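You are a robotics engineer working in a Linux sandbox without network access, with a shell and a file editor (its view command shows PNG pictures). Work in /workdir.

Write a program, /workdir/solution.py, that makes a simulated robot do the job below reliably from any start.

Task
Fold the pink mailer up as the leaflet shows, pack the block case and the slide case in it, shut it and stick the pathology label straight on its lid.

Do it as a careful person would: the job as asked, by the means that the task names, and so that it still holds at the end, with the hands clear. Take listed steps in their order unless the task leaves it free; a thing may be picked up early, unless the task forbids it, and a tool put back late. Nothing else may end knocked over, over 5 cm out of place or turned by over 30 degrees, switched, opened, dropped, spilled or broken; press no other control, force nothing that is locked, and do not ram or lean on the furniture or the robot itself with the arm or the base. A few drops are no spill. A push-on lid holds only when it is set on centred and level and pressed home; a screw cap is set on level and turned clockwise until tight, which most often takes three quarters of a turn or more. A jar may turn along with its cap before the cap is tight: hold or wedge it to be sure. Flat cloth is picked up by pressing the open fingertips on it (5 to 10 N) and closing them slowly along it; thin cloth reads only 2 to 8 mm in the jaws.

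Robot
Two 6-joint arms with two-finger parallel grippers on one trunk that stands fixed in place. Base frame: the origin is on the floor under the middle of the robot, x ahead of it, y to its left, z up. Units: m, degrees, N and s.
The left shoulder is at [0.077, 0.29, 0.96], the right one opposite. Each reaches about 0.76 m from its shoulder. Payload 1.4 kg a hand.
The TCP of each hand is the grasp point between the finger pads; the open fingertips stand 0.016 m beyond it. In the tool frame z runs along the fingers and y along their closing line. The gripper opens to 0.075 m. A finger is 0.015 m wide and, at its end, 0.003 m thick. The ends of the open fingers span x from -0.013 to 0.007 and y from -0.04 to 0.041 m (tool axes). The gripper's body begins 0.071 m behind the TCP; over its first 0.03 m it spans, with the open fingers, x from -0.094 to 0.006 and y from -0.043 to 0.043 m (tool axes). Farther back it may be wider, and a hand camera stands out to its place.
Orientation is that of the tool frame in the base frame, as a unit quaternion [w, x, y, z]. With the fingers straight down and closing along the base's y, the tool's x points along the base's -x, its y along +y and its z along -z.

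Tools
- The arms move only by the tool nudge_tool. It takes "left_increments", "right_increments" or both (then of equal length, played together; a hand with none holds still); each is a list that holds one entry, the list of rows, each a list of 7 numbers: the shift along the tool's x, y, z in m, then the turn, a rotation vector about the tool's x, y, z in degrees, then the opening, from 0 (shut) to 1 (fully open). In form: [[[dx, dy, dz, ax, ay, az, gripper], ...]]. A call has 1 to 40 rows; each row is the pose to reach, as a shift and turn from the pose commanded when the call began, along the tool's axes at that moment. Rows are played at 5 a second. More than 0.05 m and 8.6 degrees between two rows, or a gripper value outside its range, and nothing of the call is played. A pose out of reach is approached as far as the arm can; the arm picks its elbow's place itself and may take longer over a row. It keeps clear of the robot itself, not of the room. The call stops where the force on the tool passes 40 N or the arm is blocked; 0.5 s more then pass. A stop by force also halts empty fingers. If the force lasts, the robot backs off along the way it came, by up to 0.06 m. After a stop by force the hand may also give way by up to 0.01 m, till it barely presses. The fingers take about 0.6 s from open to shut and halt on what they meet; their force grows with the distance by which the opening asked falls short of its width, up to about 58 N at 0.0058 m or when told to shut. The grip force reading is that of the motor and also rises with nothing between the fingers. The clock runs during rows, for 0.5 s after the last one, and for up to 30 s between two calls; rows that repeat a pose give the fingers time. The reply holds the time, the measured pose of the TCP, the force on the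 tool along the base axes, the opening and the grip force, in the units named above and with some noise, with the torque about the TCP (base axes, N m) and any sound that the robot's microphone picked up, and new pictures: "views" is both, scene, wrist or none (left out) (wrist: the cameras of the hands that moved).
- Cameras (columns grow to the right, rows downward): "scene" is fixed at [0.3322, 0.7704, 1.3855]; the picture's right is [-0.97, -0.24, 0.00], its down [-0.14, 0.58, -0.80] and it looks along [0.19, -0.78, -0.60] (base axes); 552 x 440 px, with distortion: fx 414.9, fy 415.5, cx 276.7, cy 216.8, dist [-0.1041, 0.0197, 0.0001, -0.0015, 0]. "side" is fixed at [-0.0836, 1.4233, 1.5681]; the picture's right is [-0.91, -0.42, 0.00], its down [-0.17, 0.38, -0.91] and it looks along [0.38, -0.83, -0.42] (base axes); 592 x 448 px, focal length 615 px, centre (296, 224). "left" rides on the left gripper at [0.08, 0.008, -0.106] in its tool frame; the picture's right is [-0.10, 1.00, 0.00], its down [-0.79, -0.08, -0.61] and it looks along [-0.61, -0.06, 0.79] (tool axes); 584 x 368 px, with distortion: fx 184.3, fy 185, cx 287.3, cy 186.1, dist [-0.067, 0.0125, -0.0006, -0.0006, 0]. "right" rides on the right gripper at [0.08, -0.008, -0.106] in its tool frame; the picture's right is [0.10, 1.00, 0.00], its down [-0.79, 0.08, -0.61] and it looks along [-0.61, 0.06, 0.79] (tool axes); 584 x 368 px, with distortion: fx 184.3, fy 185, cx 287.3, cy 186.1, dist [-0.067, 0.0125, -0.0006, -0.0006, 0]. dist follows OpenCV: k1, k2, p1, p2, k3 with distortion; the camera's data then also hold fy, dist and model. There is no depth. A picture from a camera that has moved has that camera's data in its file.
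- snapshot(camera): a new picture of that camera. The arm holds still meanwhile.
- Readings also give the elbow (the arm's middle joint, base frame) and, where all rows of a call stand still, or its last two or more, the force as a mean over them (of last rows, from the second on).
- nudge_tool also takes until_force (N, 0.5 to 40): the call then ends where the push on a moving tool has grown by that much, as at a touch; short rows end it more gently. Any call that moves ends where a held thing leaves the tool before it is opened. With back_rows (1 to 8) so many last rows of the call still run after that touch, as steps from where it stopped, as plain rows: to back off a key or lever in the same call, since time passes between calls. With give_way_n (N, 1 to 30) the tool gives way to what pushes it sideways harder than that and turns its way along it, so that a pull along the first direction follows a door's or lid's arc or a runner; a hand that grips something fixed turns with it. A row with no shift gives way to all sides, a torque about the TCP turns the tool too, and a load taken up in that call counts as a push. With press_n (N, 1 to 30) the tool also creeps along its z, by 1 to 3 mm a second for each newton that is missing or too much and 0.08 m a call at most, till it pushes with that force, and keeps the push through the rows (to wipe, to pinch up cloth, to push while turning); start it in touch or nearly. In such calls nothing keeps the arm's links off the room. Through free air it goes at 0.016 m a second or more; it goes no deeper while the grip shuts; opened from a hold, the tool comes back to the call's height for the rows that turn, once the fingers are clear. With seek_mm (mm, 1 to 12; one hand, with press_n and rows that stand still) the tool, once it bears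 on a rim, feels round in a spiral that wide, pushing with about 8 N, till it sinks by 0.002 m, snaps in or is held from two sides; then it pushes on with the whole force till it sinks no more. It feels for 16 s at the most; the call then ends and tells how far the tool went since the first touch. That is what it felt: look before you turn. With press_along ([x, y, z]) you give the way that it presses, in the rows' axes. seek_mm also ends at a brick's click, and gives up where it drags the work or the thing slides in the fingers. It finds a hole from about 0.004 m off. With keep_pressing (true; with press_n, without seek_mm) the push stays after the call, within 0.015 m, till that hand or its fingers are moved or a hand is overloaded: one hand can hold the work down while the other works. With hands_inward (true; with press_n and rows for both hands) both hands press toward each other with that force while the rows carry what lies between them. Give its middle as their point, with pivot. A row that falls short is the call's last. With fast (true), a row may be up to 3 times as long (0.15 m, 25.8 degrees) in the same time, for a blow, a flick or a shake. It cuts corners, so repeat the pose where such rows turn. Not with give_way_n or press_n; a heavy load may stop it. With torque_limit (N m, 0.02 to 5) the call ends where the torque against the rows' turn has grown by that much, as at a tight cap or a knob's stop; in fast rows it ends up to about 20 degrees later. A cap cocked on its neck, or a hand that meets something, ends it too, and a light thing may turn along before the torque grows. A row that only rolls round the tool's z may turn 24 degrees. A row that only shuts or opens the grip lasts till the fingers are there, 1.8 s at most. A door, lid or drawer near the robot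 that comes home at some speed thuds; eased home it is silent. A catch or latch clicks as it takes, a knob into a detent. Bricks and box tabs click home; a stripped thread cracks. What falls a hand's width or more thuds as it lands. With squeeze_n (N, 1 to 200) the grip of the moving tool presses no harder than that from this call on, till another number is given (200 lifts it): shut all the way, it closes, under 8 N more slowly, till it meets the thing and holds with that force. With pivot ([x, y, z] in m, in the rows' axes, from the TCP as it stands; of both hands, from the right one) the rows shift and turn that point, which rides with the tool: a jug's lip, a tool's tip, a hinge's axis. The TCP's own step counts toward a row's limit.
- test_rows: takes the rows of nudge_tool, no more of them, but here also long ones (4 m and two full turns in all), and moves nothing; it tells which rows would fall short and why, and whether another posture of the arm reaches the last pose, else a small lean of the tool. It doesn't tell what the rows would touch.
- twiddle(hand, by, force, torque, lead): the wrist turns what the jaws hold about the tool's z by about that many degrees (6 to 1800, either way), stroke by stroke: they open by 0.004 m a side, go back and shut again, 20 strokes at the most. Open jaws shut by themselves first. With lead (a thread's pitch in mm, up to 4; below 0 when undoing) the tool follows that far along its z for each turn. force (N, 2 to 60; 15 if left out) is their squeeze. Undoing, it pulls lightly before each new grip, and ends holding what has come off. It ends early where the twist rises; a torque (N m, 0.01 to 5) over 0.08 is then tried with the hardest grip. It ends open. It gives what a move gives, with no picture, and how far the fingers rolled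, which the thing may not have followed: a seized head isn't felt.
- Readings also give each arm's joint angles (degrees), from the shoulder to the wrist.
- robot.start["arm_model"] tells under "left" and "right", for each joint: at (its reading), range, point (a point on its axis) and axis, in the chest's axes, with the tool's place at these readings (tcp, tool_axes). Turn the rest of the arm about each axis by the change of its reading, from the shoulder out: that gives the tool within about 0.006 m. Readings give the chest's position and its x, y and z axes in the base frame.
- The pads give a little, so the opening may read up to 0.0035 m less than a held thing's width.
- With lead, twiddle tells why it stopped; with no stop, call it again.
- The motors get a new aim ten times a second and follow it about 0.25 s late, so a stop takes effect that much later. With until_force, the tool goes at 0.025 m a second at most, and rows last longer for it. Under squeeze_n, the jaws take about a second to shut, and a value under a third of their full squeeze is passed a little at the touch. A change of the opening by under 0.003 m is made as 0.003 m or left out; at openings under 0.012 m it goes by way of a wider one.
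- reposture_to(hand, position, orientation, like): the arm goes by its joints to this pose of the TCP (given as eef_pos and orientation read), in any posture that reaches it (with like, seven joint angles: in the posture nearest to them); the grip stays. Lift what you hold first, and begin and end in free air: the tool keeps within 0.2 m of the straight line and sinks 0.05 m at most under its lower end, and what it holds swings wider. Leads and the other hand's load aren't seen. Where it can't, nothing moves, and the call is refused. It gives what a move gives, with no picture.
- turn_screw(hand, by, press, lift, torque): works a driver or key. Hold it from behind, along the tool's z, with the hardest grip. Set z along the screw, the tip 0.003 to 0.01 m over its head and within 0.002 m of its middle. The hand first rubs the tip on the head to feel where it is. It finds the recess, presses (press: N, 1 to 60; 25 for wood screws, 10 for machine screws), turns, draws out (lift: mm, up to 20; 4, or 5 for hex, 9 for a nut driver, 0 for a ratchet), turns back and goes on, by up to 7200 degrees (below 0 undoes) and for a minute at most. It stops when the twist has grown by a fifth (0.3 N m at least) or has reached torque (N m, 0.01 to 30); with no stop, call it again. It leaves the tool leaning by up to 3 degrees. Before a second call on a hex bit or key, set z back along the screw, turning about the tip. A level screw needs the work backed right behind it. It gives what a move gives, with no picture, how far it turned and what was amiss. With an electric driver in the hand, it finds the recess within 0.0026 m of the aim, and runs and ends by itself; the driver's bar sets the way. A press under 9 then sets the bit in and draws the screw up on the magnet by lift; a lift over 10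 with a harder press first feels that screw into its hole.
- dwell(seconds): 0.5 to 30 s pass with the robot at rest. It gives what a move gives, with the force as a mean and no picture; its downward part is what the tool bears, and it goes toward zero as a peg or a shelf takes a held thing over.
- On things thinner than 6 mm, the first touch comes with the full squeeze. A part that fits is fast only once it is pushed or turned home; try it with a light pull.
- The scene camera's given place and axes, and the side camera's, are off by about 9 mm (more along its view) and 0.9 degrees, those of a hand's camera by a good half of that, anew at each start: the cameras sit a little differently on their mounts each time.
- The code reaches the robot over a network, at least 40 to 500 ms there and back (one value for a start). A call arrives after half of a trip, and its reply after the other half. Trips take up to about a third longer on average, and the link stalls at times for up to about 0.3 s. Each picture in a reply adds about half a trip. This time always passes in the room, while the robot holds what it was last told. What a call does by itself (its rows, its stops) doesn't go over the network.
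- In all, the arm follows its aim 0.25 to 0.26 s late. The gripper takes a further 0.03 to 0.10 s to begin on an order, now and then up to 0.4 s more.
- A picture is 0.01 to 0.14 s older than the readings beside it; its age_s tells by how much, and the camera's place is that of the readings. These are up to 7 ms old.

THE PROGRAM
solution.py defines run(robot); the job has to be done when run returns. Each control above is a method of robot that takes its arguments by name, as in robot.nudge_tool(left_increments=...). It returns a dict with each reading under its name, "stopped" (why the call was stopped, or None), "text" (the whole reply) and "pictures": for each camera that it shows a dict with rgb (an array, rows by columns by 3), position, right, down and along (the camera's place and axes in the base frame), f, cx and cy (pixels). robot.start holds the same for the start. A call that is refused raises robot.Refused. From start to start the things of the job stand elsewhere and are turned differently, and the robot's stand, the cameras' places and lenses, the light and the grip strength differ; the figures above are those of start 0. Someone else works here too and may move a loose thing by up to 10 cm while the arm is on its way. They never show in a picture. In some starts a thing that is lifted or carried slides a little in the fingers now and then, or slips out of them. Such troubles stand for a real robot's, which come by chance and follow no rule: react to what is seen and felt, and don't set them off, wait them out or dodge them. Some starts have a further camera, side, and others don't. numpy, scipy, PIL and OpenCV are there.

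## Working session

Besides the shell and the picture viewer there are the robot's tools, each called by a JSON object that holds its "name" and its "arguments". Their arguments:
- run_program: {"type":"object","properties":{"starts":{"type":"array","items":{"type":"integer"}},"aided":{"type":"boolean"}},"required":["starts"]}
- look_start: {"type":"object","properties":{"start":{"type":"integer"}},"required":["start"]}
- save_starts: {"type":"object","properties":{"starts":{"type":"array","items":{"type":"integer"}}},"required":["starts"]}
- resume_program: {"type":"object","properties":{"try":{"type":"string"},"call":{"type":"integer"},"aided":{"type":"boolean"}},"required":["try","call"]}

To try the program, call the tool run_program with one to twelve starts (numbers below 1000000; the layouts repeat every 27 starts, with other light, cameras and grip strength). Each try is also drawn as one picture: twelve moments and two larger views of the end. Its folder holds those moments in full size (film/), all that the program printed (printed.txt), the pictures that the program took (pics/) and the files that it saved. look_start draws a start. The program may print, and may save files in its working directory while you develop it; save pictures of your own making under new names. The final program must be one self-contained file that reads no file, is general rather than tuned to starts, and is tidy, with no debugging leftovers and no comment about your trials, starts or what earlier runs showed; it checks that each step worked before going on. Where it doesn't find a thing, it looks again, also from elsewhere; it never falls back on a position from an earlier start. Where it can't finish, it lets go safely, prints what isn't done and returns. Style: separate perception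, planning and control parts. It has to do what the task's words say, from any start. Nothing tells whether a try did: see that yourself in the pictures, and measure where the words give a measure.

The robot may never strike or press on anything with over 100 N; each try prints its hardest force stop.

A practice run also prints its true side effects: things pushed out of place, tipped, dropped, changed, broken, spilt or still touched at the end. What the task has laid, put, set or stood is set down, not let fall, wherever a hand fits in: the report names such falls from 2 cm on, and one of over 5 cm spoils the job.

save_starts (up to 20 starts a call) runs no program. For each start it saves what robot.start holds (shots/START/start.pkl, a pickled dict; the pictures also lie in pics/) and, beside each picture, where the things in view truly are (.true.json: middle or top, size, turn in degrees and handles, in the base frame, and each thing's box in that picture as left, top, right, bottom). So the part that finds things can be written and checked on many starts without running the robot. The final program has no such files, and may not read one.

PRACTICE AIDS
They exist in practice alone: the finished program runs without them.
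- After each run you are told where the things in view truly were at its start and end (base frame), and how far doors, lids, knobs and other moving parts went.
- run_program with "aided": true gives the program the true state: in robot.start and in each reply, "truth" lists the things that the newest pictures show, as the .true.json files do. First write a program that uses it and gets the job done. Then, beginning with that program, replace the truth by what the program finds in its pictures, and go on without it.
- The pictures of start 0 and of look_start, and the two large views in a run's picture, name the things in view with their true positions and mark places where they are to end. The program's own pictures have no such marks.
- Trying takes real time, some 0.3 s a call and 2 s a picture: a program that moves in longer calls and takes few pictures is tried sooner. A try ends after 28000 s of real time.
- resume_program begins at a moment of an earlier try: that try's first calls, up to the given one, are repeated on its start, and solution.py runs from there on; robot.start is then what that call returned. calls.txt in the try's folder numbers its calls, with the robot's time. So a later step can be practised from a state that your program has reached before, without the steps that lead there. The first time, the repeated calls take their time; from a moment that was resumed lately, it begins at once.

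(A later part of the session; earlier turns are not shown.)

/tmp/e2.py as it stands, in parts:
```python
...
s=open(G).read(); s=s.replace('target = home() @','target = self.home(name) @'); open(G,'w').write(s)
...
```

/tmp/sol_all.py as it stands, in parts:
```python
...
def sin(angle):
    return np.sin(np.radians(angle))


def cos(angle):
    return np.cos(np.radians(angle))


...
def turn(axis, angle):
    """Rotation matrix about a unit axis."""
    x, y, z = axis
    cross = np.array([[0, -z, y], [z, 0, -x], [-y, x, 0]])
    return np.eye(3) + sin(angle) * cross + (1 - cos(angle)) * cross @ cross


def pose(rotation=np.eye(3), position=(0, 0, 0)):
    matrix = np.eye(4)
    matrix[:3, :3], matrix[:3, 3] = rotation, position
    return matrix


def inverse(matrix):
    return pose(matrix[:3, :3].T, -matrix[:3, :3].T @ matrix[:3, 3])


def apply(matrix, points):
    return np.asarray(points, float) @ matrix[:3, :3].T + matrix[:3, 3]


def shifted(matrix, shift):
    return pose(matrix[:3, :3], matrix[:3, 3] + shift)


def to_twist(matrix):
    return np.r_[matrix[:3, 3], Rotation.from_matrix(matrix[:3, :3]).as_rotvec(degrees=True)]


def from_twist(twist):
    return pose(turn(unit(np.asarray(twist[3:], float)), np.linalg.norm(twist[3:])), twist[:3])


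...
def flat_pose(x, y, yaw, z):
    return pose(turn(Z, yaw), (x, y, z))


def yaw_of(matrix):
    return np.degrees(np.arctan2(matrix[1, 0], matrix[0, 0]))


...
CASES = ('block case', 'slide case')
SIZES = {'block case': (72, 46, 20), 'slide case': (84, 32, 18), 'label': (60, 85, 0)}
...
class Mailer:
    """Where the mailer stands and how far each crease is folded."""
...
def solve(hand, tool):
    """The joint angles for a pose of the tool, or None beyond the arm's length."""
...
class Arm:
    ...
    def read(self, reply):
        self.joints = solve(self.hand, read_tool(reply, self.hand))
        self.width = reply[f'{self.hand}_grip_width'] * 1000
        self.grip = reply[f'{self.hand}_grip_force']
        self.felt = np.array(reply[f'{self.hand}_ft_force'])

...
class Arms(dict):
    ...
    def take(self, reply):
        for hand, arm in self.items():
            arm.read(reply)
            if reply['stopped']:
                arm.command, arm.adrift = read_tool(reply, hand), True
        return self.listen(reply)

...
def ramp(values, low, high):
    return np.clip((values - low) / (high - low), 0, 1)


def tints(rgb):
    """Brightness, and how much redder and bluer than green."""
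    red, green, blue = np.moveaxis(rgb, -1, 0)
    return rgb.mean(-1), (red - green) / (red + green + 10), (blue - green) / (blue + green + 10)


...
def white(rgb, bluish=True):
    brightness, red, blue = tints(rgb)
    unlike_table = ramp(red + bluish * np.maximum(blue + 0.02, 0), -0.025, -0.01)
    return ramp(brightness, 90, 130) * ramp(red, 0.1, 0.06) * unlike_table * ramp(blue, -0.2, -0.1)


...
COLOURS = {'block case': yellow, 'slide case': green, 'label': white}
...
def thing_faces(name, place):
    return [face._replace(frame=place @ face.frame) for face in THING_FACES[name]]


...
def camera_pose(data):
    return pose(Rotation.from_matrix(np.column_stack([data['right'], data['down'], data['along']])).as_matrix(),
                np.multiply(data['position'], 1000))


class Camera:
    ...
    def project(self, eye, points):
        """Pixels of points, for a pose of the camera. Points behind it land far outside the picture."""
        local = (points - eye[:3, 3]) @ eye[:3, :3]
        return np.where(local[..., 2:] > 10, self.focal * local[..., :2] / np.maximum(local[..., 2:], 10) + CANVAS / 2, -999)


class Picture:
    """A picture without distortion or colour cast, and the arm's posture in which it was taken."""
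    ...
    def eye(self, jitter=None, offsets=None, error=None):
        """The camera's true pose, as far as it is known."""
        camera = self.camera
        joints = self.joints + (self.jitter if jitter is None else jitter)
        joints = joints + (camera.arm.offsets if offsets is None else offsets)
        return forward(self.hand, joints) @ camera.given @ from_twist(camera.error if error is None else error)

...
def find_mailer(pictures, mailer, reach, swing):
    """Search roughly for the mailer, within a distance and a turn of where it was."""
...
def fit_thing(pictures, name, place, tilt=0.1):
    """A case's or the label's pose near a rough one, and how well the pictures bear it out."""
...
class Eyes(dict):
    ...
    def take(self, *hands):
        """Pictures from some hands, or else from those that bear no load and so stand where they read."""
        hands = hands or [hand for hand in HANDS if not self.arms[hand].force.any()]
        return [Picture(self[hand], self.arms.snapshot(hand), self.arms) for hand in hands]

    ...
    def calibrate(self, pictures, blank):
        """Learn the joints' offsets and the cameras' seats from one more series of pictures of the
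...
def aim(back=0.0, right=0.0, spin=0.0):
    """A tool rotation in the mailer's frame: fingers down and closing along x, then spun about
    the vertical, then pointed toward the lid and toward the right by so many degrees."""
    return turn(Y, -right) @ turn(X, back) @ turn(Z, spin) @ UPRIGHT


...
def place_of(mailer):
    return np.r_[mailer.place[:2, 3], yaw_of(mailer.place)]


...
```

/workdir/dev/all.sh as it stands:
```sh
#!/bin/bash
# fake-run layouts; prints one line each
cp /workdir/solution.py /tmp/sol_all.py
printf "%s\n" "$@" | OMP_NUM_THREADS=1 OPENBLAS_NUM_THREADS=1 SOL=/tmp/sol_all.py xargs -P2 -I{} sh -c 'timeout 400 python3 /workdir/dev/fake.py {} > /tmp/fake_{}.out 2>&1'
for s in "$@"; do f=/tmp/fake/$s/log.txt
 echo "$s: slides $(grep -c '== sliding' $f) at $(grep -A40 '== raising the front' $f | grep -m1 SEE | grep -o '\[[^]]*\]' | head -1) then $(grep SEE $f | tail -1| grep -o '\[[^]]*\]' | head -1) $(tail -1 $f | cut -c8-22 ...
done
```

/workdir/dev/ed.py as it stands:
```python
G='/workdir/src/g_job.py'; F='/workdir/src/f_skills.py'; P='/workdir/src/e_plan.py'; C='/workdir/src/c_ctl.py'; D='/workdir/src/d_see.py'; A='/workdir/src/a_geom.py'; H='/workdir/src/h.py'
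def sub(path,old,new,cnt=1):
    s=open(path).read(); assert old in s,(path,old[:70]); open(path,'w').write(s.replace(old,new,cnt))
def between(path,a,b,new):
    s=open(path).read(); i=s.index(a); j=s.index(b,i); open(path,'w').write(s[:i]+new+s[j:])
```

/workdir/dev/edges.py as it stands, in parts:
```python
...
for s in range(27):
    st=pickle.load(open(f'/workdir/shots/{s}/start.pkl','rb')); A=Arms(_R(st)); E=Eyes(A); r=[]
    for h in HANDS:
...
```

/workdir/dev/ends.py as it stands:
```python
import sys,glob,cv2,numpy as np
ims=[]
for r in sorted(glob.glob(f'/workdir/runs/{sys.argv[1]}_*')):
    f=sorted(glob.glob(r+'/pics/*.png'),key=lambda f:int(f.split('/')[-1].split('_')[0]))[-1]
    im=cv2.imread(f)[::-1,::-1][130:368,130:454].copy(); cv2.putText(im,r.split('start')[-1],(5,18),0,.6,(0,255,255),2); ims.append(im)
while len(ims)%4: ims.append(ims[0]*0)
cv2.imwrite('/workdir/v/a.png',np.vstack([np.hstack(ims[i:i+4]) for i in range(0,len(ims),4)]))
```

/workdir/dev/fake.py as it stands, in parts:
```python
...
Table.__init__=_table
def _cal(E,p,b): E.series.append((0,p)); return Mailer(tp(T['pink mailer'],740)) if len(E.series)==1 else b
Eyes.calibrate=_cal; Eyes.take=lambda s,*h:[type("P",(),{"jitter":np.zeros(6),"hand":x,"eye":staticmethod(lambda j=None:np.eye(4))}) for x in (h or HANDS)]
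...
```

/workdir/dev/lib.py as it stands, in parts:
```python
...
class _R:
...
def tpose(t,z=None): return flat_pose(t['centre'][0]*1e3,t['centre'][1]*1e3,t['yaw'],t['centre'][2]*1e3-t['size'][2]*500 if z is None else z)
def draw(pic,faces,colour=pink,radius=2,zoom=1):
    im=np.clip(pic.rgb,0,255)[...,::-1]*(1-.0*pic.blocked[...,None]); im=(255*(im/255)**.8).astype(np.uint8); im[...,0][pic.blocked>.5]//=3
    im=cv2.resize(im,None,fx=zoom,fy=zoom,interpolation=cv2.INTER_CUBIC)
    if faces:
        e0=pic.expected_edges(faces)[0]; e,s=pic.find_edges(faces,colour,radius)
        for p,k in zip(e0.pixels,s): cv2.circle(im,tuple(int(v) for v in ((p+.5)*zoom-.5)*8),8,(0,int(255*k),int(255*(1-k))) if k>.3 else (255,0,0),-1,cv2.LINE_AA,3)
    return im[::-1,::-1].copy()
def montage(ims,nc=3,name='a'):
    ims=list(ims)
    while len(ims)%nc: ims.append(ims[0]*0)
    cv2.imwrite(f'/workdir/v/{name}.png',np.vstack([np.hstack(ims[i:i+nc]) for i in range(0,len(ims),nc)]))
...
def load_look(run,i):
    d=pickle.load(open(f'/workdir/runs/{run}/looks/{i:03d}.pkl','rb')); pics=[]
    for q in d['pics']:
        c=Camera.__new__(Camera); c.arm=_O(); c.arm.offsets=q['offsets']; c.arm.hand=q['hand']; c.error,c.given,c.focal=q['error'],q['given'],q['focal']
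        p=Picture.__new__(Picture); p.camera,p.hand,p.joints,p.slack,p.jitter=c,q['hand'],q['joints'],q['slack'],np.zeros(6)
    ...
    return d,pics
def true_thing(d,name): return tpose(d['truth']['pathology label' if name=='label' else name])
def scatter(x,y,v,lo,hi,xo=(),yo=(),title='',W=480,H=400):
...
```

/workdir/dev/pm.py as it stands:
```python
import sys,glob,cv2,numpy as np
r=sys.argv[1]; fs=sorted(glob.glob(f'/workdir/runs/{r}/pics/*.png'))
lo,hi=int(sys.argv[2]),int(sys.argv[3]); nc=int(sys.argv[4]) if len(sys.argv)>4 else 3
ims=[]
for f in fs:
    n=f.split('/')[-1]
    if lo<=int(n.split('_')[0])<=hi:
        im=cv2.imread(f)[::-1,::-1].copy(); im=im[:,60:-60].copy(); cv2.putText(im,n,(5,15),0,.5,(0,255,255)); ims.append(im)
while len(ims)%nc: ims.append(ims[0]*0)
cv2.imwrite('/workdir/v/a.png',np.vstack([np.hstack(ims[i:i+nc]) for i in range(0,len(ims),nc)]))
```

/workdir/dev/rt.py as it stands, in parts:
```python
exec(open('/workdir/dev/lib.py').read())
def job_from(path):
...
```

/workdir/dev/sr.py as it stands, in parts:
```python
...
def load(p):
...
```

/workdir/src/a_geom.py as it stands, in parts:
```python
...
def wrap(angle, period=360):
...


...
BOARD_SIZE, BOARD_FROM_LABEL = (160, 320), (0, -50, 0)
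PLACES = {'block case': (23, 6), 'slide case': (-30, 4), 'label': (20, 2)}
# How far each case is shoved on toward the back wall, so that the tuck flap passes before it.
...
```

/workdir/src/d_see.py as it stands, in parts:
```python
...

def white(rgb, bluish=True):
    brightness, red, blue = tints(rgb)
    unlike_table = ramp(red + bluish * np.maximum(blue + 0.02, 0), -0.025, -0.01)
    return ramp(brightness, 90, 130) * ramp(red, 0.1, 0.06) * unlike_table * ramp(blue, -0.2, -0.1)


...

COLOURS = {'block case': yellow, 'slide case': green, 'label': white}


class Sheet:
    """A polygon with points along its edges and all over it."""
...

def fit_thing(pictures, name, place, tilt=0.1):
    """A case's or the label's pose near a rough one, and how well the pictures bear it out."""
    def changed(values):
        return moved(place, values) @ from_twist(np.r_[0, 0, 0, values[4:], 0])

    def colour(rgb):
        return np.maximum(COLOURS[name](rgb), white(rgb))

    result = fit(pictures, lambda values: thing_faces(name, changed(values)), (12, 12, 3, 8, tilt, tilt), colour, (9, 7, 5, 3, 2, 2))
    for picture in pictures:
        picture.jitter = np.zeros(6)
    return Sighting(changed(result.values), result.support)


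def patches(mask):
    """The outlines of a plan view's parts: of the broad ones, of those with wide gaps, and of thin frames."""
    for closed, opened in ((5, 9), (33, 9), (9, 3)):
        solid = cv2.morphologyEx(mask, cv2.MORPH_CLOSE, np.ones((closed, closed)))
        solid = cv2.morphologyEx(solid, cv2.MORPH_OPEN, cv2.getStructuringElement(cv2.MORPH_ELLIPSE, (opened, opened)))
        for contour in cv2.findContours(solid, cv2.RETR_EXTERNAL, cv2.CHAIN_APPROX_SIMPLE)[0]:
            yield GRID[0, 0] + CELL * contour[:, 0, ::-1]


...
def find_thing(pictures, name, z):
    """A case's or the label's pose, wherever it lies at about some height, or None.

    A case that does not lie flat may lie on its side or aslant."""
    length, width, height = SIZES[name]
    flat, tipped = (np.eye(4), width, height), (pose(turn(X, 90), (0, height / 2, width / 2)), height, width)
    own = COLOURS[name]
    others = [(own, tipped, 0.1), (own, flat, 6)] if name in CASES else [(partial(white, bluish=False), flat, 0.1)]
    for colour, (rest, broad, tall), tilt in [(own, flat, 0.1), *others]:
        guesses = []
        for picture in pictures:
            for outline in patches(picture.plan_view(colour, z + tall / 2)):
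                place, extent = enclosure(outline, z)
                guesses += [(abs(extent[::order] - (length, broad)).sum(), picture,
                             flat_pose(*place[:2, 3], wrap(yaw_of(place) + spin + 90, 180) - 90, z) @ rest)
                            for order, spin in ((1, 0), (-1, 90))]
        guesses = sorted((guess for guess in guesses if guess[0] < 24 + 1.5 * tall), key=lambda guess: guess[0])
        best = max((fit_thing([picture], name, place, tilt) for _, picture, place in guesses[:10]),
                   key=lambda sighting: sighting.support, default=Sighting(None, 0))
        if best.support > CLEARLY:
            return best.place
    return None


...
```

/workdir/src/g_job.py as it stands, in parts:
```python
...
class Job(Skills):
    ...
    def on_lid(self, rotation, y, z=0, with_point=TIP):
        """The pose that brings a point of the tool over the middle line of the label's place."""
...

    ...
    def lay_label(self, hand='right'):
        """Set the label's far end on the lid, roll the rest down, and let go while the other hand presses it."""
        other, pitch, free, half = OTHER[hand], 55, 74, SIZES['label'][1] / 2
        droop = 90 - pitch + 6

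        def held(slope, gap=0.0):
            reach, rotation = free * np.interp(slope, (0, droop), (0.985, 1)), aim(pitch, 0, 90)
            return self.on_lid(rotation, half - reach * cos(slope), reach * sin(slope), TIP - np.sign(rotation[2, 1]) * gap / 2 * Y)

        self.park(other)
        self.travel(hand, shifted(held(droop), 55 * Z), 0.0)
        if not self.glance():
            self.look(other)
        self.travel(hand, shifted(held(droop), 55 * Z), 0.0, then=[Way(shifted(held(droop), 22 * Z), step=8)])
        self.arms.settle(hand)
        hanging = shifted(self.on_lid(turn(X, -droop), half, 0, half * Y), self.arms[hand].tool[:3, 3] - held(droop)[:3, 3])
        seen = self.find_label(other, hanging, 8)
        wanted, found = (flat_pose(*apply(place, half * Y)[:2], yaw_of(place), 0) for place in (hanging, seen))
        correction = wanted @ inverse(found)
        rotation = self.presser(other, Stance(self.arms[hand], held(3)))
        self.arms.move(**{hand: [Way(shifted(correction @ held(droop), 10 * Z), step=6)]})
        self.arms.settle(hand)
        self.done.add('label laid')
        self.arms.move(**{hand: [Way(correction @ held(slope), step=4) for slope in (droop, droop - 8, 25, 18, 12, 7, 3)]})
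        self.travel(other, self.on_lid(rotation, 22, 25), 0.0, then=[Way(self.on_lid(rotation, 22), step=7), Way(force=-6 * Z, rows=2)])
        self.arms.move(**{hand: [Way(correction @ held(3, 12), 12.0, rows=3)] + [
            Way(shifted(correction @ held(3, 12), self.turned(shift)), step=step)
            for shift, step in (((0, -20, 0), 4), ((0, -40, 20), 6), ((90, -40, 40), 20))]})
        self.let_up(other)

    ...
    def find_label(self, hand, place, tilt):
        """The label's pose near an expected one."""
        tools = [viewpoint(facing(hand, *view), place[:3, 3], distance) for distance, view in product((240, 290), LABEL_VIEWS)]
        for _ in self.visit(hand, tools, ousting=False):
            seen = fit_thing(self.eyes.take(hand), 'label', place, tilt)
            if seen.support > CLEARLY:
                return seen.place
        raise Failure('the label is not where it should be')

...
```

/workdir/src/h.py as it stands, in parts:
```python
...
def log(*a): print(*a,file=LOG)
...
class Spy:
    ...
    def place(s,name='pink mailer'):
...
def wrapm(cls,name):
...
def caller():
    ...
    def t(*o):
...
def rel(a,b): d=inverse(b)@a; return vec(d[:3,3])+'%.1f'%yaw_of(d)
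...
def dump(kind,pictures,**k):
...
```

```bash
cd /workdir; cat > dev/replay.py <<'E'
exec(open('/workdir/dev/lib.py').read())
def replay(run,s):
    job=Job(_R(pickle.load(open(f'/workdir/shots/{s}/start.pkl','rb'))))
    def data(n):
        f=glob.glob(f'/workdir/runs/{run}_start{s}/pics/{n:03d}_*.png')[0]; d=json.load(open(f[:-3]+'json')); d['rgb']=cv2.imread(f)[...,::-1].copy(); return f.split('_')[-1][:-4],d
    def pic(n):
        h,d=data(n); job.arms[h].joints=solve(h,camera_pose(d)@inverse(job.eyes[h].given)); return Picture(job.eyes[h],d,job.arms)
    return job,pic
E
cat > /tmp/t3.py <<'E'
exec(open('/workdir/dev/replay.py').read())
job,pic=replay('087',130)
ps=[pic(n) for n in (7,10,13,17,19,22)]
m=job.eyes.calibrate(ps,find_mailer(ps,job.mailer,280,180)); print(place_of(m))
for a in job.arms.values(): a.width=0
ps=[pic(n) for n in (48,50,53,56,58,62,65,67,70,72)]
m=job.eyes.calibrate(ps,find_mailer(ps[::2],job.mailer,200,30)); print(place_of(m))
print([ (c.gains*100,c.arm.offsets,c.error) for c in job.eyes.values()])
pickle.dump({h:(c.gains,c.arm.offsets,c.error) for h,c in job.eyes.items()},open('/tmp/cal130.pkl','wb'))
E
time python3 /tmp/t3.py
cat > /tmp/t4.py <<'E'
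exec(open('/workdir/dev/replay.py').read())
job,pic=replay('087',130)
for h,(g,o,e) in pickle.load(open('/tmp/cal130.pkl','rb')).items(): job.eyes[h].gains=g; job.arms[h].offsets=o; job.eyes[h].error=e
job.mailer=Mailer(flat_pose(411,31,-88,740))
half=42.5; droop=41
held=job.on_lid(aim(55,0,90),half-74*cos(droop),74*sin(droop))
job.arms['right'].joints=solve('right',shifted(held,22*Z))-job.arms['right'].offsets; job.arms['right'].width=0; job.arms['left'].width=68
hanging=shifted(job.on_lid(turn(X,-droop),half,0,half*Y),22*Z)
ims=[]
for n in (476,478,480,482,484,486):
    p=pic(n); s=fit_thing([p],'label',hanging,8); print(n,round(s.support,2),to_twist(inverse(hanging)@s.place))
    c=p.camera.project(p.eye(),s.place[:3,3]).astype(int); print('   ',p.rgb[c[1],c[0]-6:c[0]+6].max(0),np.array(tints(p.rgb[c[1],c[0]-6:c[0]+6].max(0)))*100)
    im=draw(p,thing_faces('label',s.place),white,2,3)[::-1,::-1]; w=cv2.resize(np.uint8(255*white(p.rgb)),None,fx=3,fy=3)
    cut=lambda a:cv2.getRectSubPix(a.copy(),(280,280),tuple(map(float,c*3)))[::-1,::-1]
    if n<484: ims.append(np.vstack([cut(im),cv2.cvtColor(cut(w).copy(),8)]))
montage(ims,4)
E
python3 /tmp/t4.py
```

```text
[381.1 136.7 -62.4]
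[417.5  90.9 -87.4]
[(array([68. , 73.4, 71.8], dtype=float32), array([-1.5, -0. ,  0.7, -2.6, -3. ,  0. ]), array([ 1. , -0.6,  1.4, -0.2,  0.2,  0.1])), (array([98.9, 95.3, 96.7], dtype=float32), array([-0.7,  0.4,  0.4, -3.2, -1.9, -2.4]), array([-2.2,  3. ,  9.3, -0.1, -0.2, -0.2]))]
476 0.16 [ 9.7  0.1  0.6  2.2  2.1 -1.1]
    [170.6 181.5 169.4] [17385.7    -3.     -3.3]
478 0.05 [ 9.4 -1.5 -0.1 -1.  -3.4  0.7]
    [173.1 185.7 174.1] [17761.2    -3.4    -3.1]
480 0.22 [23.8 -6.2 -2.9  1.2  0.7 -0.9]
    [119.4 127.  117.5] [12129.2    -2.9    -3.7]
482 0.05 [ 4.   3.4  3.2 -1.3  2.7 -0.4]
    [173.4 186.7 180.4] [18015.8    -3.6    -1.7]
484 0.32 [23.6 -7.2 -3.8  1.5  0.5 -0.6]
    [111.6 116.6 109.4] [11254.5    -2.1    -3. ]
486 0.23 [17.4 -9.2 -7.1 -2.1 -1.2 -0.9]
    [112.5 118.1 110.4] [11367.9    -2.3    -3.2]
real	0m15.190s
user	0m14.511s
sys	0m1.983s
```

View /workdir/v/a.png

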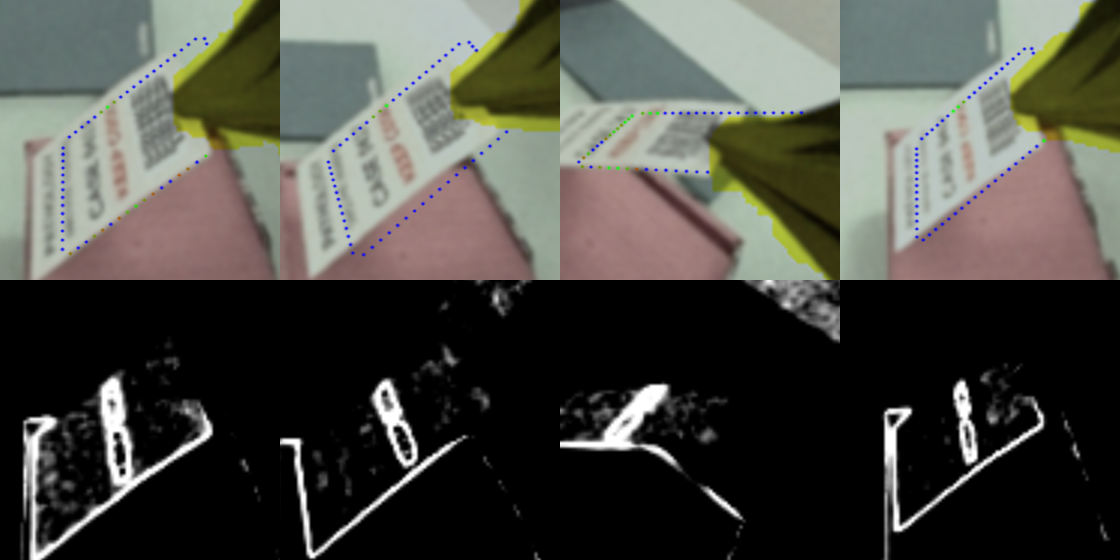

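```bash
cd /workdir; cat > /tmp/e.py <<'E'
exec(open('/workdir/dev/ed.py').read())
sub(D,'''def white(rgb, bluish=True):
    brightness, red, blue = tints(rgb)
    unlike_table = ramp(red + bluish''','''def white(rgb, bluish=True, cast=0.0):
    brightness, red, blue = tints(rgb)
    unlike_table = ramp(red + cast + bluish''')
sub(D,'''COLOURS = {'block case': yellow, 'slide case': green, 'label': white}
''','''COLOURS = {'block case': yellow, 'slide case': green, 'label': white}
# A camera that is dazzled by the table misjudges its own cast, and then shows paper greenish.
WHITES = [partial(white, cast=cast) for cast in (0, 0.015, 0.03, 0.05)]
''')
sub(D,'def fit_thing(pictures, name, place, tilt=0.1):','def fit_thing(pictures, name, place, tilt=0.1, paper=white):')
sub(D,'np.maximum(COLOURS[name](rgb), white(rgb))','np.maximum(COLOURS[name](rgb), paper(rgb))')
E
python3 /tmp/e.py; python3 - <<'E'
s=open('/tmp/t4.py').read(); i=s.index('ims=[]')
open('/tmp/t5.py','w').write(s[:i]+'''ims=[]
for n in (476,478,480,482,484,486):
    p=pic(n); r=[fit_thing([p],'label',hanging,8,w) for w in WHITES]; k=int(np.argmax([s.support for s in r])); s=r[k]
    print(n,[round(float(s.support),2) for s in r],to_twist(inverse(hanging)@s.place))
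    c=p.camera.project(p.eye(),s.place[:3,3]).astype(int)
    im=draw(p,thing_faces('label',s.place),WHITES[k],2,3)[::-1,::-1]; w=cv2.resize(np.uint8(255*WHITES[k](p.rgb)),None,fx=3,fy=3)
    cut=lambda a:cv2.getRectSubPix(a.copy(),(280,280),tuple(map(float,c*3)))[::-1,::-1]
    if n<484: ims.append(np.vstack([cut(im),cv2.cvtColor(cut(w).copy(),8)]))
montage(ims,4)
''')
E
python3 /tmp/t5.py; grep -n "fit_thing\|find_label" src/h.py | cut -c1-420; grep -h -A14 "== laying" runs/085_start10[2-4]/log.txt | grep -v "^   [0-9c]" | cut -c1-150
```

```text
476 [0.16, 0.48, 0.53, 0.46] [ 9.6  2.8  3.5  2.3 -3.2 -0.8]
478 [0.05, 0.36, 0.48, 0.42] [11.6  1.9  3.1  0.9 -4.1 -0.7]
480 [0.22, 0.58, 0.62, 0.56] [ 4.5  7.8  7.8  2.  -2.3 -0.2]
482 [0.05, 0.36, 0.49, 0.45] [ 6.1  5.7  5.5  4.  -2.8  0.9]
484 [0.32, 0.64, 0.62, 0.58] [ 3.3  7.5  7.4  1.7 -2.4 -0.7]
486 [0.23, 0.38, 0.37, 0.3] [ 1.6  9.5  8.4  1.1  5.2 -1.1]
112:@wrapm(None,'fit_thing')
== laying the label on the lid | call 501 1135s
 SEE#81 0.63 0s [430.2 29.7 -91.2] moved[0.8 0.5 0.0]-1.2 F=92 B=90 Lid=93 Tk=83 RFE=90 RBE=90 RO=90 RT=85 RI=95 RW=104 LFE=90 LBE=90 LO=91 LT=86 LI=9
   true M(429 31 1|-91 t0) F=89 B=91 Lid=92 Tk=88 RFE=90 RBE=90? RO=90 RT=81 RI=99 RW=101 LFE=90? LBE=90? LO=90? LT=81 LI=99? LW=100 | err [1.2 1.2 -1
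 HELD#82 label 0.73 [-3.2 2.8 3.7]-0.6
== pressing the label down | call 513 1166s
--
== laying the label on the lid | call 460 982s
 SEE#67 0.62 0s [420.8 35.8 -88.4] moved[1.1 -0.8 0.0]-0.2 F=92 B=90 Lid=94 Tk=83 RFE=90 RBE=90 RO=90 RT=85 RI=95 RW=103 LFE=90 LBE=90 LO=91 LT=87 LI=
   true M(410 35 1|-88 t0) F=89 B=91 Lid=92 Tk=88 RFE=90 RBE=90? RO=90 RT=81 RI=98 RW=100 LFE=89? LBE=90? LO=90? LT=83 LI=96? LW=101 | err [-0.4 10.8 
 HELD#68 label 0.68 [0.7 1.1 2.8]-0.0
--
== laying the label on the lid | call 494 1037s
 SEE#72 0.63 0s [421.7 33.4 -91.0] moved[2.1 -0.4 0.0]-0.6 F=92 B=90 Lid=93 Tk=83 RFE=90 RBE=90 RO=90 RT=84 RI=95 RW=104 LFE=90 LBE=90 LO=90 LT=85 LI=
   true M(415 36 1|-90 t0) F=89 B=91 Lid=92 Tk=88 RFE=90 RBE=90? RO=90 RT=81 RI=98 RW=101 LFE=90? LBE=90? LO=90? LT=83 LI=97? LW=100 | err [2.6 6.7 -3
 HELD#73 label 0.60 [-1.6 3.7 3.3]-0.9
== pressing the label down | call 506 1066s
```

View /workdir/v/a.png

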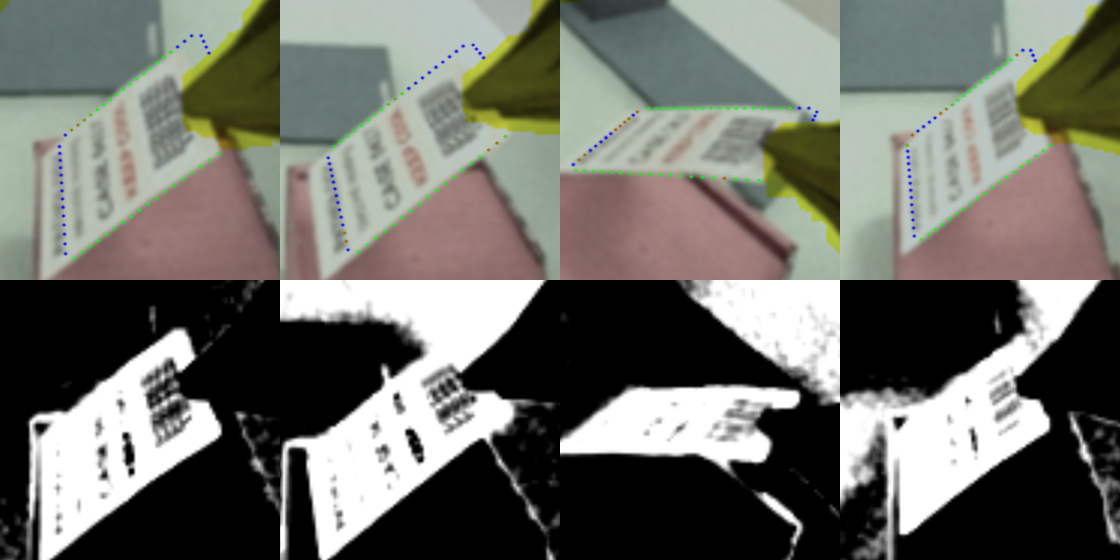

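```bash
cd /workdir; cat > /tmp/e.py <<'E'
exec(open('/workdir/dev/ed.py').read())
sub(D,'''    others = [(own, tipped, 0.1), (own, flat, 6)] if name in CASES else [(partial(white, bluish=False), flat, 0.1)]
''','''    others = [(own, tipped, 0.1), (own, flat, 6)] if name in CASES else [
        (paper, flat, 0.1) for paper in (partial(white, bluish=False), *WHITES[1:])]
''')
sub(D,'''        best = max((fit_thing([picture], name, place, tilt) for _, picture, place in guesses[:10]),''',
'''        paper = colour if colour in WHITES else white
        best = max((fit_thing([picture], name, place, tilt, paper) for _, picture, place in guesses[:10]),''')
sub(D,'''def patches(mask):''','''def fit_label(pictures, place, tilt):
    """The label's best fit near an expected pose."""
    return max((fit_thing(pictures, 'label', place @ pose(position=shift * Y), tilt, paper)
                for paper, shift in product(WHITES, (0, 10, -10))), key=lambda sighting: sighting.support)


def patches(mask):''')
sub(G,"seen = fit_thing(self.eyes.take(hand), 'label', place, tilt)","seen = fit_label(self.eyes.take(hand), place, tilt)")
E
python3 /tmp/e.py; python3 - <<'E'
s=open('/tmp/t4.py').read(); i=s.index('ims=[]')
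open('/tmp/t5.py','w').write(s[:i]+'''
pic(472); t=shifted(job.arms['right'].tool,-33*Z); print((t-shifted(held,22*Z))[:3,3]); hanging=t@inverse(shifted(held,22*Z))@hanging
job.arms['right'].joints=solve('right',t)-job.arms['right'].offsets
for n in (476,478,480,482,484,486):
    p=pic(n); t0=time.time(); s=fit_label([p],hanging,8)
    print(n,round(s.support,2),to_twist(inverse(hanging)@s.place),round(time.time()-t0,1), round(fit_thing([p],'label',hanging,8).support,2))
''')
E
python3 /tmp/t5.py; sed -n '100,125p' src/h.py | cut -c1-330; cat dev/m0.py
```

```text
[10.8  5.6 -5.2]
476 0.66 [ 9.9 -2.6  5.8  6.2 -0.7  2.9] 0.2 0.24
478 0.66 [13.9  1.2  2.9 -0.5 -2.2 -2.6] 0.2 0.08
480 0.62 [18.   9.8  2.   1.2 -2.4 -0.9] 0.2 0.14
482 0.56 [ 5.1 -0.7  8.7  4.1  0.1  0.6] 0.2 0.18
484 0.66 [22.   6.  -1.   0.9 -2.6 -2. ] 0.2 0.25
486 0.53 [12.   2.4  3.6  2.6 -0.3 -1.2] 0.2 0.06
LAST_FIT=Fit(0,0,0)
@wrapm(None,'track_mailer')
def _track(f,pictures,mailer,unsure):
    t=time.process_time(); m=f(pictures,mailer,unsure); i=dump('mailer',pictures,place=mailer.place,angles=mailer.angles,unsure=unsure,seen=m and (m.place,m.angles))
    log(' SEE#%s %.2f %.0fs'%(i,LAST_FIT.support,time.process_time()-t),'NONE' if m is None else vec(place_of(m))+' moved'+rel(m.place,mailer.place)+' '+angs(m.angles))
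    if SPY.truth and m:
        d={n:m.angles[n]-SPY.angles[n] for n in SPY.fresh}; log('   true',SPY.text(),'| err',rel(m.place,SPY.place()),'!!' if max(map(abs,d.values()),default=0)>7 else '',angs(d))
    return m
@wrapm(None,'find_thing')
def _thing(f,pictures,name,z):
    p=f(pictures,name,z); i=dump('thing',pictures,name=name,z=z,seen=p); t=SPY.place(name)
    log(' THING#%s'%i,name,'%.2f'%LAST_FIT.support,'NONE' if p is None else vec(p[:3,3])+'%.1f'%yaw_of(p)+(' err'+rel(p,t) if t is not None else '')); return p
@wrapm(None,'fit_thing')
def _fthing(f,pictures,name,place,*a):
    p=f(pictures,name,place,*a)
    if 'find_thing' not in caller(): log(' HELD#%s'%dump('held',pictures,name=name,place=place,seen=p.place),name,'%.2f'%p.support,rel(p.place,place))
    return p
@wrapm(None,'lies_in')
def _lies(f,picture,name,mailer):
    r=f(picture,name,mailer); log(' LIES#%s'%dump('lies',[picture],name=name,place=mailer.place),name,r); return r
@wrapm(Eyes,'calibrate')
def _cal(f,E,pictures,blank):
    m=f(E,pictures,blank); i=dump('cal',pictures,place=blank.place,seen=m and (m.place,m.angles))
    log(' CAL#%s'%i,'%d/%d'%(len(E.series[-1][1]) if m else 0,len(pictures)),'NONE' if m is None else vec(place_of(m))+('err'+rel(m.place,SPY.place()) if SPY.truth else '')+' strain'+vec([abs(p.jitter/JOINT_SLACK).max() for p in pictures]),*[vec(E.arms[h].offsets)+vec(E[h].error) for h in HANDS]); return m
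@wrapm(Failure,'__init__')
def _fail(f,e,*a): f(e,*a); log(' FAILURE',*a,caller())
```

```bash
cd /workdir; cat > /tmp/e.py <<'E'
exec(open('/workdir/dev/ed.py').read())
sub(H,"    if 'find_thing' not in caller(): log(' HELD#","    if 'find_thing' not in caller() and 'fit_label' not in caller(): log(' HELD#")
sub(H,"@wrapm(None,'lies_in')","""@wrapm(None,'fit_label')
def _flabel(f,pictures,place,tilt):
    p=f(pictures,place,tilt); log(' HELD#%s'%dump('held',pictures,name='label',place=place,seen=p.place),'label','%.2f'%p.support,rel(p.place,place)); return p
@wrapm(None,'lies_in')""")
E
python3 /tmp/e.py; grep -n "^def caller" -A4 src/h.py | cut -c1-300
cat > /tmp/t6.py <<'E'
exec(open('/workdir/dev/lib.py').read())
import re
out=[]
for r in sorted(glob.glob('runs/08[45]_*')):
    t=open(r+'/log.txt').read()
    if '== laying' not in t: continue
    t=t[t.index('== laying'):]; k=t.find('== pressing')
    for m in re.finditer(r'HELD#(\d+) label ([\d.]+)',t):
        d,p=load_look(r[5:],int(m[1])); s=fit_label(p,d['place'],8 if m.start()<k else 1)
        e=apply(s.place,42.5*Y)-apply(d['seen'],42.5*Y); out.append((m.start()<k,float(m[2]),s.support,np.hypot(*e[:2]),abs(yaw_of(s.place)-yaw_of(d['seen']))))
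o=np.array(out); np.set_printoptions(precision=2)
for k in (1,0): q=o[o[:,0]==k]; print(len(q),'min',q.min(0)[1:],'mean',q.mean(0)[1:],'max',q.max(0)[1:])
E
python3 /tmp/t6.py
```

```text
56:def caller():
57-    return '<'.join([f.name for f in traceback.extract_stack()[::-1] if f.name[0] not in '<_' and f.name not in('caller','move','attempt','work','run','call')][:3])
58-@wrapm(Arms,'move')
59-def _move(f,A,*a,**k):
60-    f(A,*a,**k); Bi=inverse(JOB.mailer.place); o=[]
21 min [0.6  0.63 0.   0.  ] mean [0.71 0.72 1.84 0.77] max [0.79 0.78 5.21 3.29]
21 min [0.76 0.76 0.   0.  ] mean [0.84 0.84 0.09 0.01] max [0.85 0.85 0.13 0.03]
```

```bash
cd /workdir; cat > dev/lab.py <<'E'
exec(open('/workdir/dev/lib.py').read())
import re
out=[]
for r in sorted(glob.glob('runs/'+sys.argv[1])):
    if not os.path.exists(r+'/log.txt'): continue
    t=open(r+'/log.txt').read()
    if '== pressing' not in t: continue
    t=t[t.index('== laying'):]; k=t.find('== pressing')
    ms=list(re.finditer(r'HELD#(\d+) label ([\d.]+)',t)); a=[m for m in ms if m.start()<k]; b=[m for m in ms if m.start()>k]
    if not a or not b: continue
    d,p=load_look(r[5:],int(a[-1][1])); e,_=load_look(r[5:],int(b[-1][1]))
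    try: fin=wrap(e['truth']['pathology label']['yaw']-e['truth']['pink mailer']['yaw']); th=wrap(d['truth']['pathology label']['yaw']-yaw_of(d['place'])); me=wrap(yaw_of(d['place'])-d['truth']['pink mailer']['yaw'])
    except Exception: continue
    s=fit_label(p,d['place'],8); y=lambda q:wrap(yaw_of(q)-yaw_of(d['place'])); 
    ly=lambda q:wrap(np.degrees(np.arctan2(q[1,1],q[0,1]))-90-yaw_of(d['place']))
    out.append((fin,wrap(yaw_of(e['seen'])-yaw_of(e['place'])),y(d['seen']),y(s.place),ly(d['seen']),th,me)); print(r[5:].ljust(13),np.array(out[-1]))
o=np.array(out); np.set_printoptions(precision=2); print('fin seenfin corr corr2 longaxis truehang mailerr'); print(o.mean(0),o.std(0))
un=o[:,0]+o[:,2]; print('uncorrected',un.mean(),un.std(),'with corr2',(un-o[:,3]).std(),'long',(un-o[:,4]).mean(),(un-o[:,4]).std(),'true',(un-o[:,5]-o[:,6]).std())
A=np.c_[o[:,2],o[:,4],np.ones(len(o))]; c=np.linalg.lstsq(A,un,rcond=None)[0]; print(c,(un-A@c).std())
E
python3 dev/lab.py '08[2-5]_*' | tail -22; grep -n "def yaw_of" -A3 src/a_geom.py
```

```text
084_start88   [ 0.  -2.  -0.1  1.3 -2.1 -2.8  2.8]
084_start92   [-1.  -2.6  1.3  1.2  0.3  1.2 -1.2]
084_start93   [ 0.  -2.  -0.1 -0.1 -1.2 -0.3  0.3]
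084_start95   [-1.  -2.4  1.3  1.3  1.5 -1.6  1.6]
084_start96   [-1.  -2.5  1.4  1.5  2.2  1.4 -0.4]
084_start97   [-1.  -2.1  0.8  0.9 -1.   0.1 -0.1]
084_start99   [-2.  -4.1  2.3  0.2  2.8 -0.7  0.7]
085_start102  [-1.  -2.4  0.6  0.6 -0.7  0.2 -0.2]
085_start103  [-2.  -3.7  0.7 -0.   0.  -0.6 -0.4]
085_start104  [-1.  -3.   0.2  3.5 -1.1  0.  -1. ]
085_start105  [-1.  -2.5 -0.4  0.5 -1.2  3.2 -3.2]
085_start106  [-4.  -4.8  2.9  4.7  2.5  1.2 -1.2]
085_start63   [-3.  -3.6  1.9  4.4  2.6 -1.6  1.6]
085_start86   [-1.  -2.3  0.5  0.5  1.3  0.3 -1.3]
085_start89   [ 0.  -1.7 -0.2 -0.6 -3.  -0.   0. ]
085_start90   [-1.  -2.5  0.2  1.8 -0.8 -2.5  2.5]
085_start94   [-1.  -3.   1.5  1.5  1.9 -0.6  0.6]
085_start98   [ 1.  -1.6 -1.3 -1.3 -3.4  0.3 -0.3]
fin seenfin corr corr2 longaxis truehang mailerr
[-1.2  -1.78  0.79  1.    0.07 -0.07  0.03] [0.95 2.53 0.99 1.52 1.67 1.37 1.35]
uncorrected -0.413609708205585 0.5902708844427434 with corr2 1.634578108212821 long -0.47979158671292055 1.5910280364455527 true 0.5775449911424251
[ 0.26 -0.03 -0.62] 0.5483573994386809
97:def yaw_of(matrix):
98-    return np.degrees(np.arctan2(matrix[1, 0], matrix[0, 0]))
99-
100-
```

```bash
cd /workdir; cat > /tmp/t7.py <<'E'
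exec(open('/workdir/dev/lib.py').read())
import re
out=[]
for r in sorted(glob.glob('runs/08[0-5]_*')):
    if not os.path.exists(r+'/log.txt'): continue
    t=open(r+'/log.txt').read()
    if '== pressing' not in t or '== laying' not in t: continue
    t=t[t.index('== laying'):]; k=t.find('== pressing')
    ms=list(re.finditer(r'HELD#(\d+) label ([\d.]+)',t)); a=[m for m in ms if m.start()<k]; b=[m for m in ms if m.start()>k]
    if not a or not b: continue
    d,p=load_look(r[5:],int(a[-1][1])); e,_=load_look(r[5:],int(b[-1][1]))
    try: M=tpose(e['truth']['pink mailer']); fin=apply(inverse(M),tpose(e['truth']['pathology label'])[:3,3])[:2]
    except Exception: continue
    s=fit_label(p,d['place'],8); f=lambda q:flat_pose(*apply(q,42.5*Y)[:2],yaw_of(q),0)
    mid=apply(f(d['place']),-42.5*Y)
    applied=((apply(f(d['place'])@inverse(f(d['seen'])),mid)-mid)@M[:3,:3])[:2]
    off=lambda q,y:((apply(q,y*Y)-apply(d['place'],y*Y))@M[:3,:3])[:2]
    out.append(np.r_[fin,fin-applied,off(d['seen'],42.5),off(s.place,42.5),off(s.place,0)])
o=np.array(out); np.set_printoptions(precision=2); print(len(o),'final',o[:,:2].mean(0),o[:,:2].std(0),'uncorr',o[:,2:4].mean(0),o[:,2:4].std(0))
for j in (4,6,8):
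  for i in (0,1):
    A=np.c_[o[:,j+i],np.ones(len(o))]; c=np.linalg.lstsq(A,o[:,2+i],rcond=None)[0]; print(j,'xy'[i],'meas %.1f %.1f'%(o[:,j+i].mean(),o[:,j+i].std()),c,'res %.2f'%(o[:,2+i]-A@c).std(),'gain1 %.2f'%(o[:,2+i]-o[:,j+i]).std())
E
python3 /tmp/t7.py
```

```text
38 final [19.93  0.76] [3.45 2.17] uncorr [20.38  5.08] [2.37 1.96]
4 x meas -0.1 3.8 [ 0.28 20.4 ] res 2.12 gain1 3.43
4 y meas 4.3 1.9 [0.38 3.42] res 1.81 gain1 2.16
6 x meas 0.2 4.8 [ 0.22 20.34] res 2.13 gain1 4.32
6 y meas 4.3 2.0 [0.37 3.46] res 1.80 gain1 2.21
8 x meas 0.4 4.7 [ 0.19 20.3 ] res 2.19 gain1 4.36
8 y meas 3.1 1.9 [0.47 3.61] res 1.74 gain1 2.01
```

```bash
cd /workdir; cat > /tmp/e.py <<'E'
exec(open('/workdir/dev/ed.py').read())
sub(A,"'label': (20, 2)}","'label': (20, 1)}")
sub(G,"OTHER[hand], 55, 74, SIZES","OTHER[hand], 55, 76, SIZES")
sub(G,'''        seen = self.find_label(other, hanging, 8)
''','''        seen = self.find_label(other, hanging, 8) if self.tries['laying the label on the lid'] < 3 else hanging
''')
sub(G,'''        correction = wanted @ inverse(found)
''','''        # The grip tells the label's pose better than one picture does, unless the label has slid.
        miss = to_twist(inverse(wanted) @ found)
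        trust = np.interp(abs(miss) / (2, 2, 2, 1, 1, 1), (4, 9), (0.2, 0.9))
        correction = wanted @ inverse(wanted @ from_twist(trust * miss))
''')
E
python3 /tmp/e.py; ./mk dev/m0.py; dev/all.sh 3 9; mkdir -p bak/088; cp src/*.py bak/088/
```

```text
3: slides 2 at [413.0 185.0 -90.0] then [410.0 55.0 -90.0] call 317 850s N   0!
9: slides 4 at [443.0 110.0 -90.0] then [440.0 20.0 -90.0] call 329 870s N   0!
```

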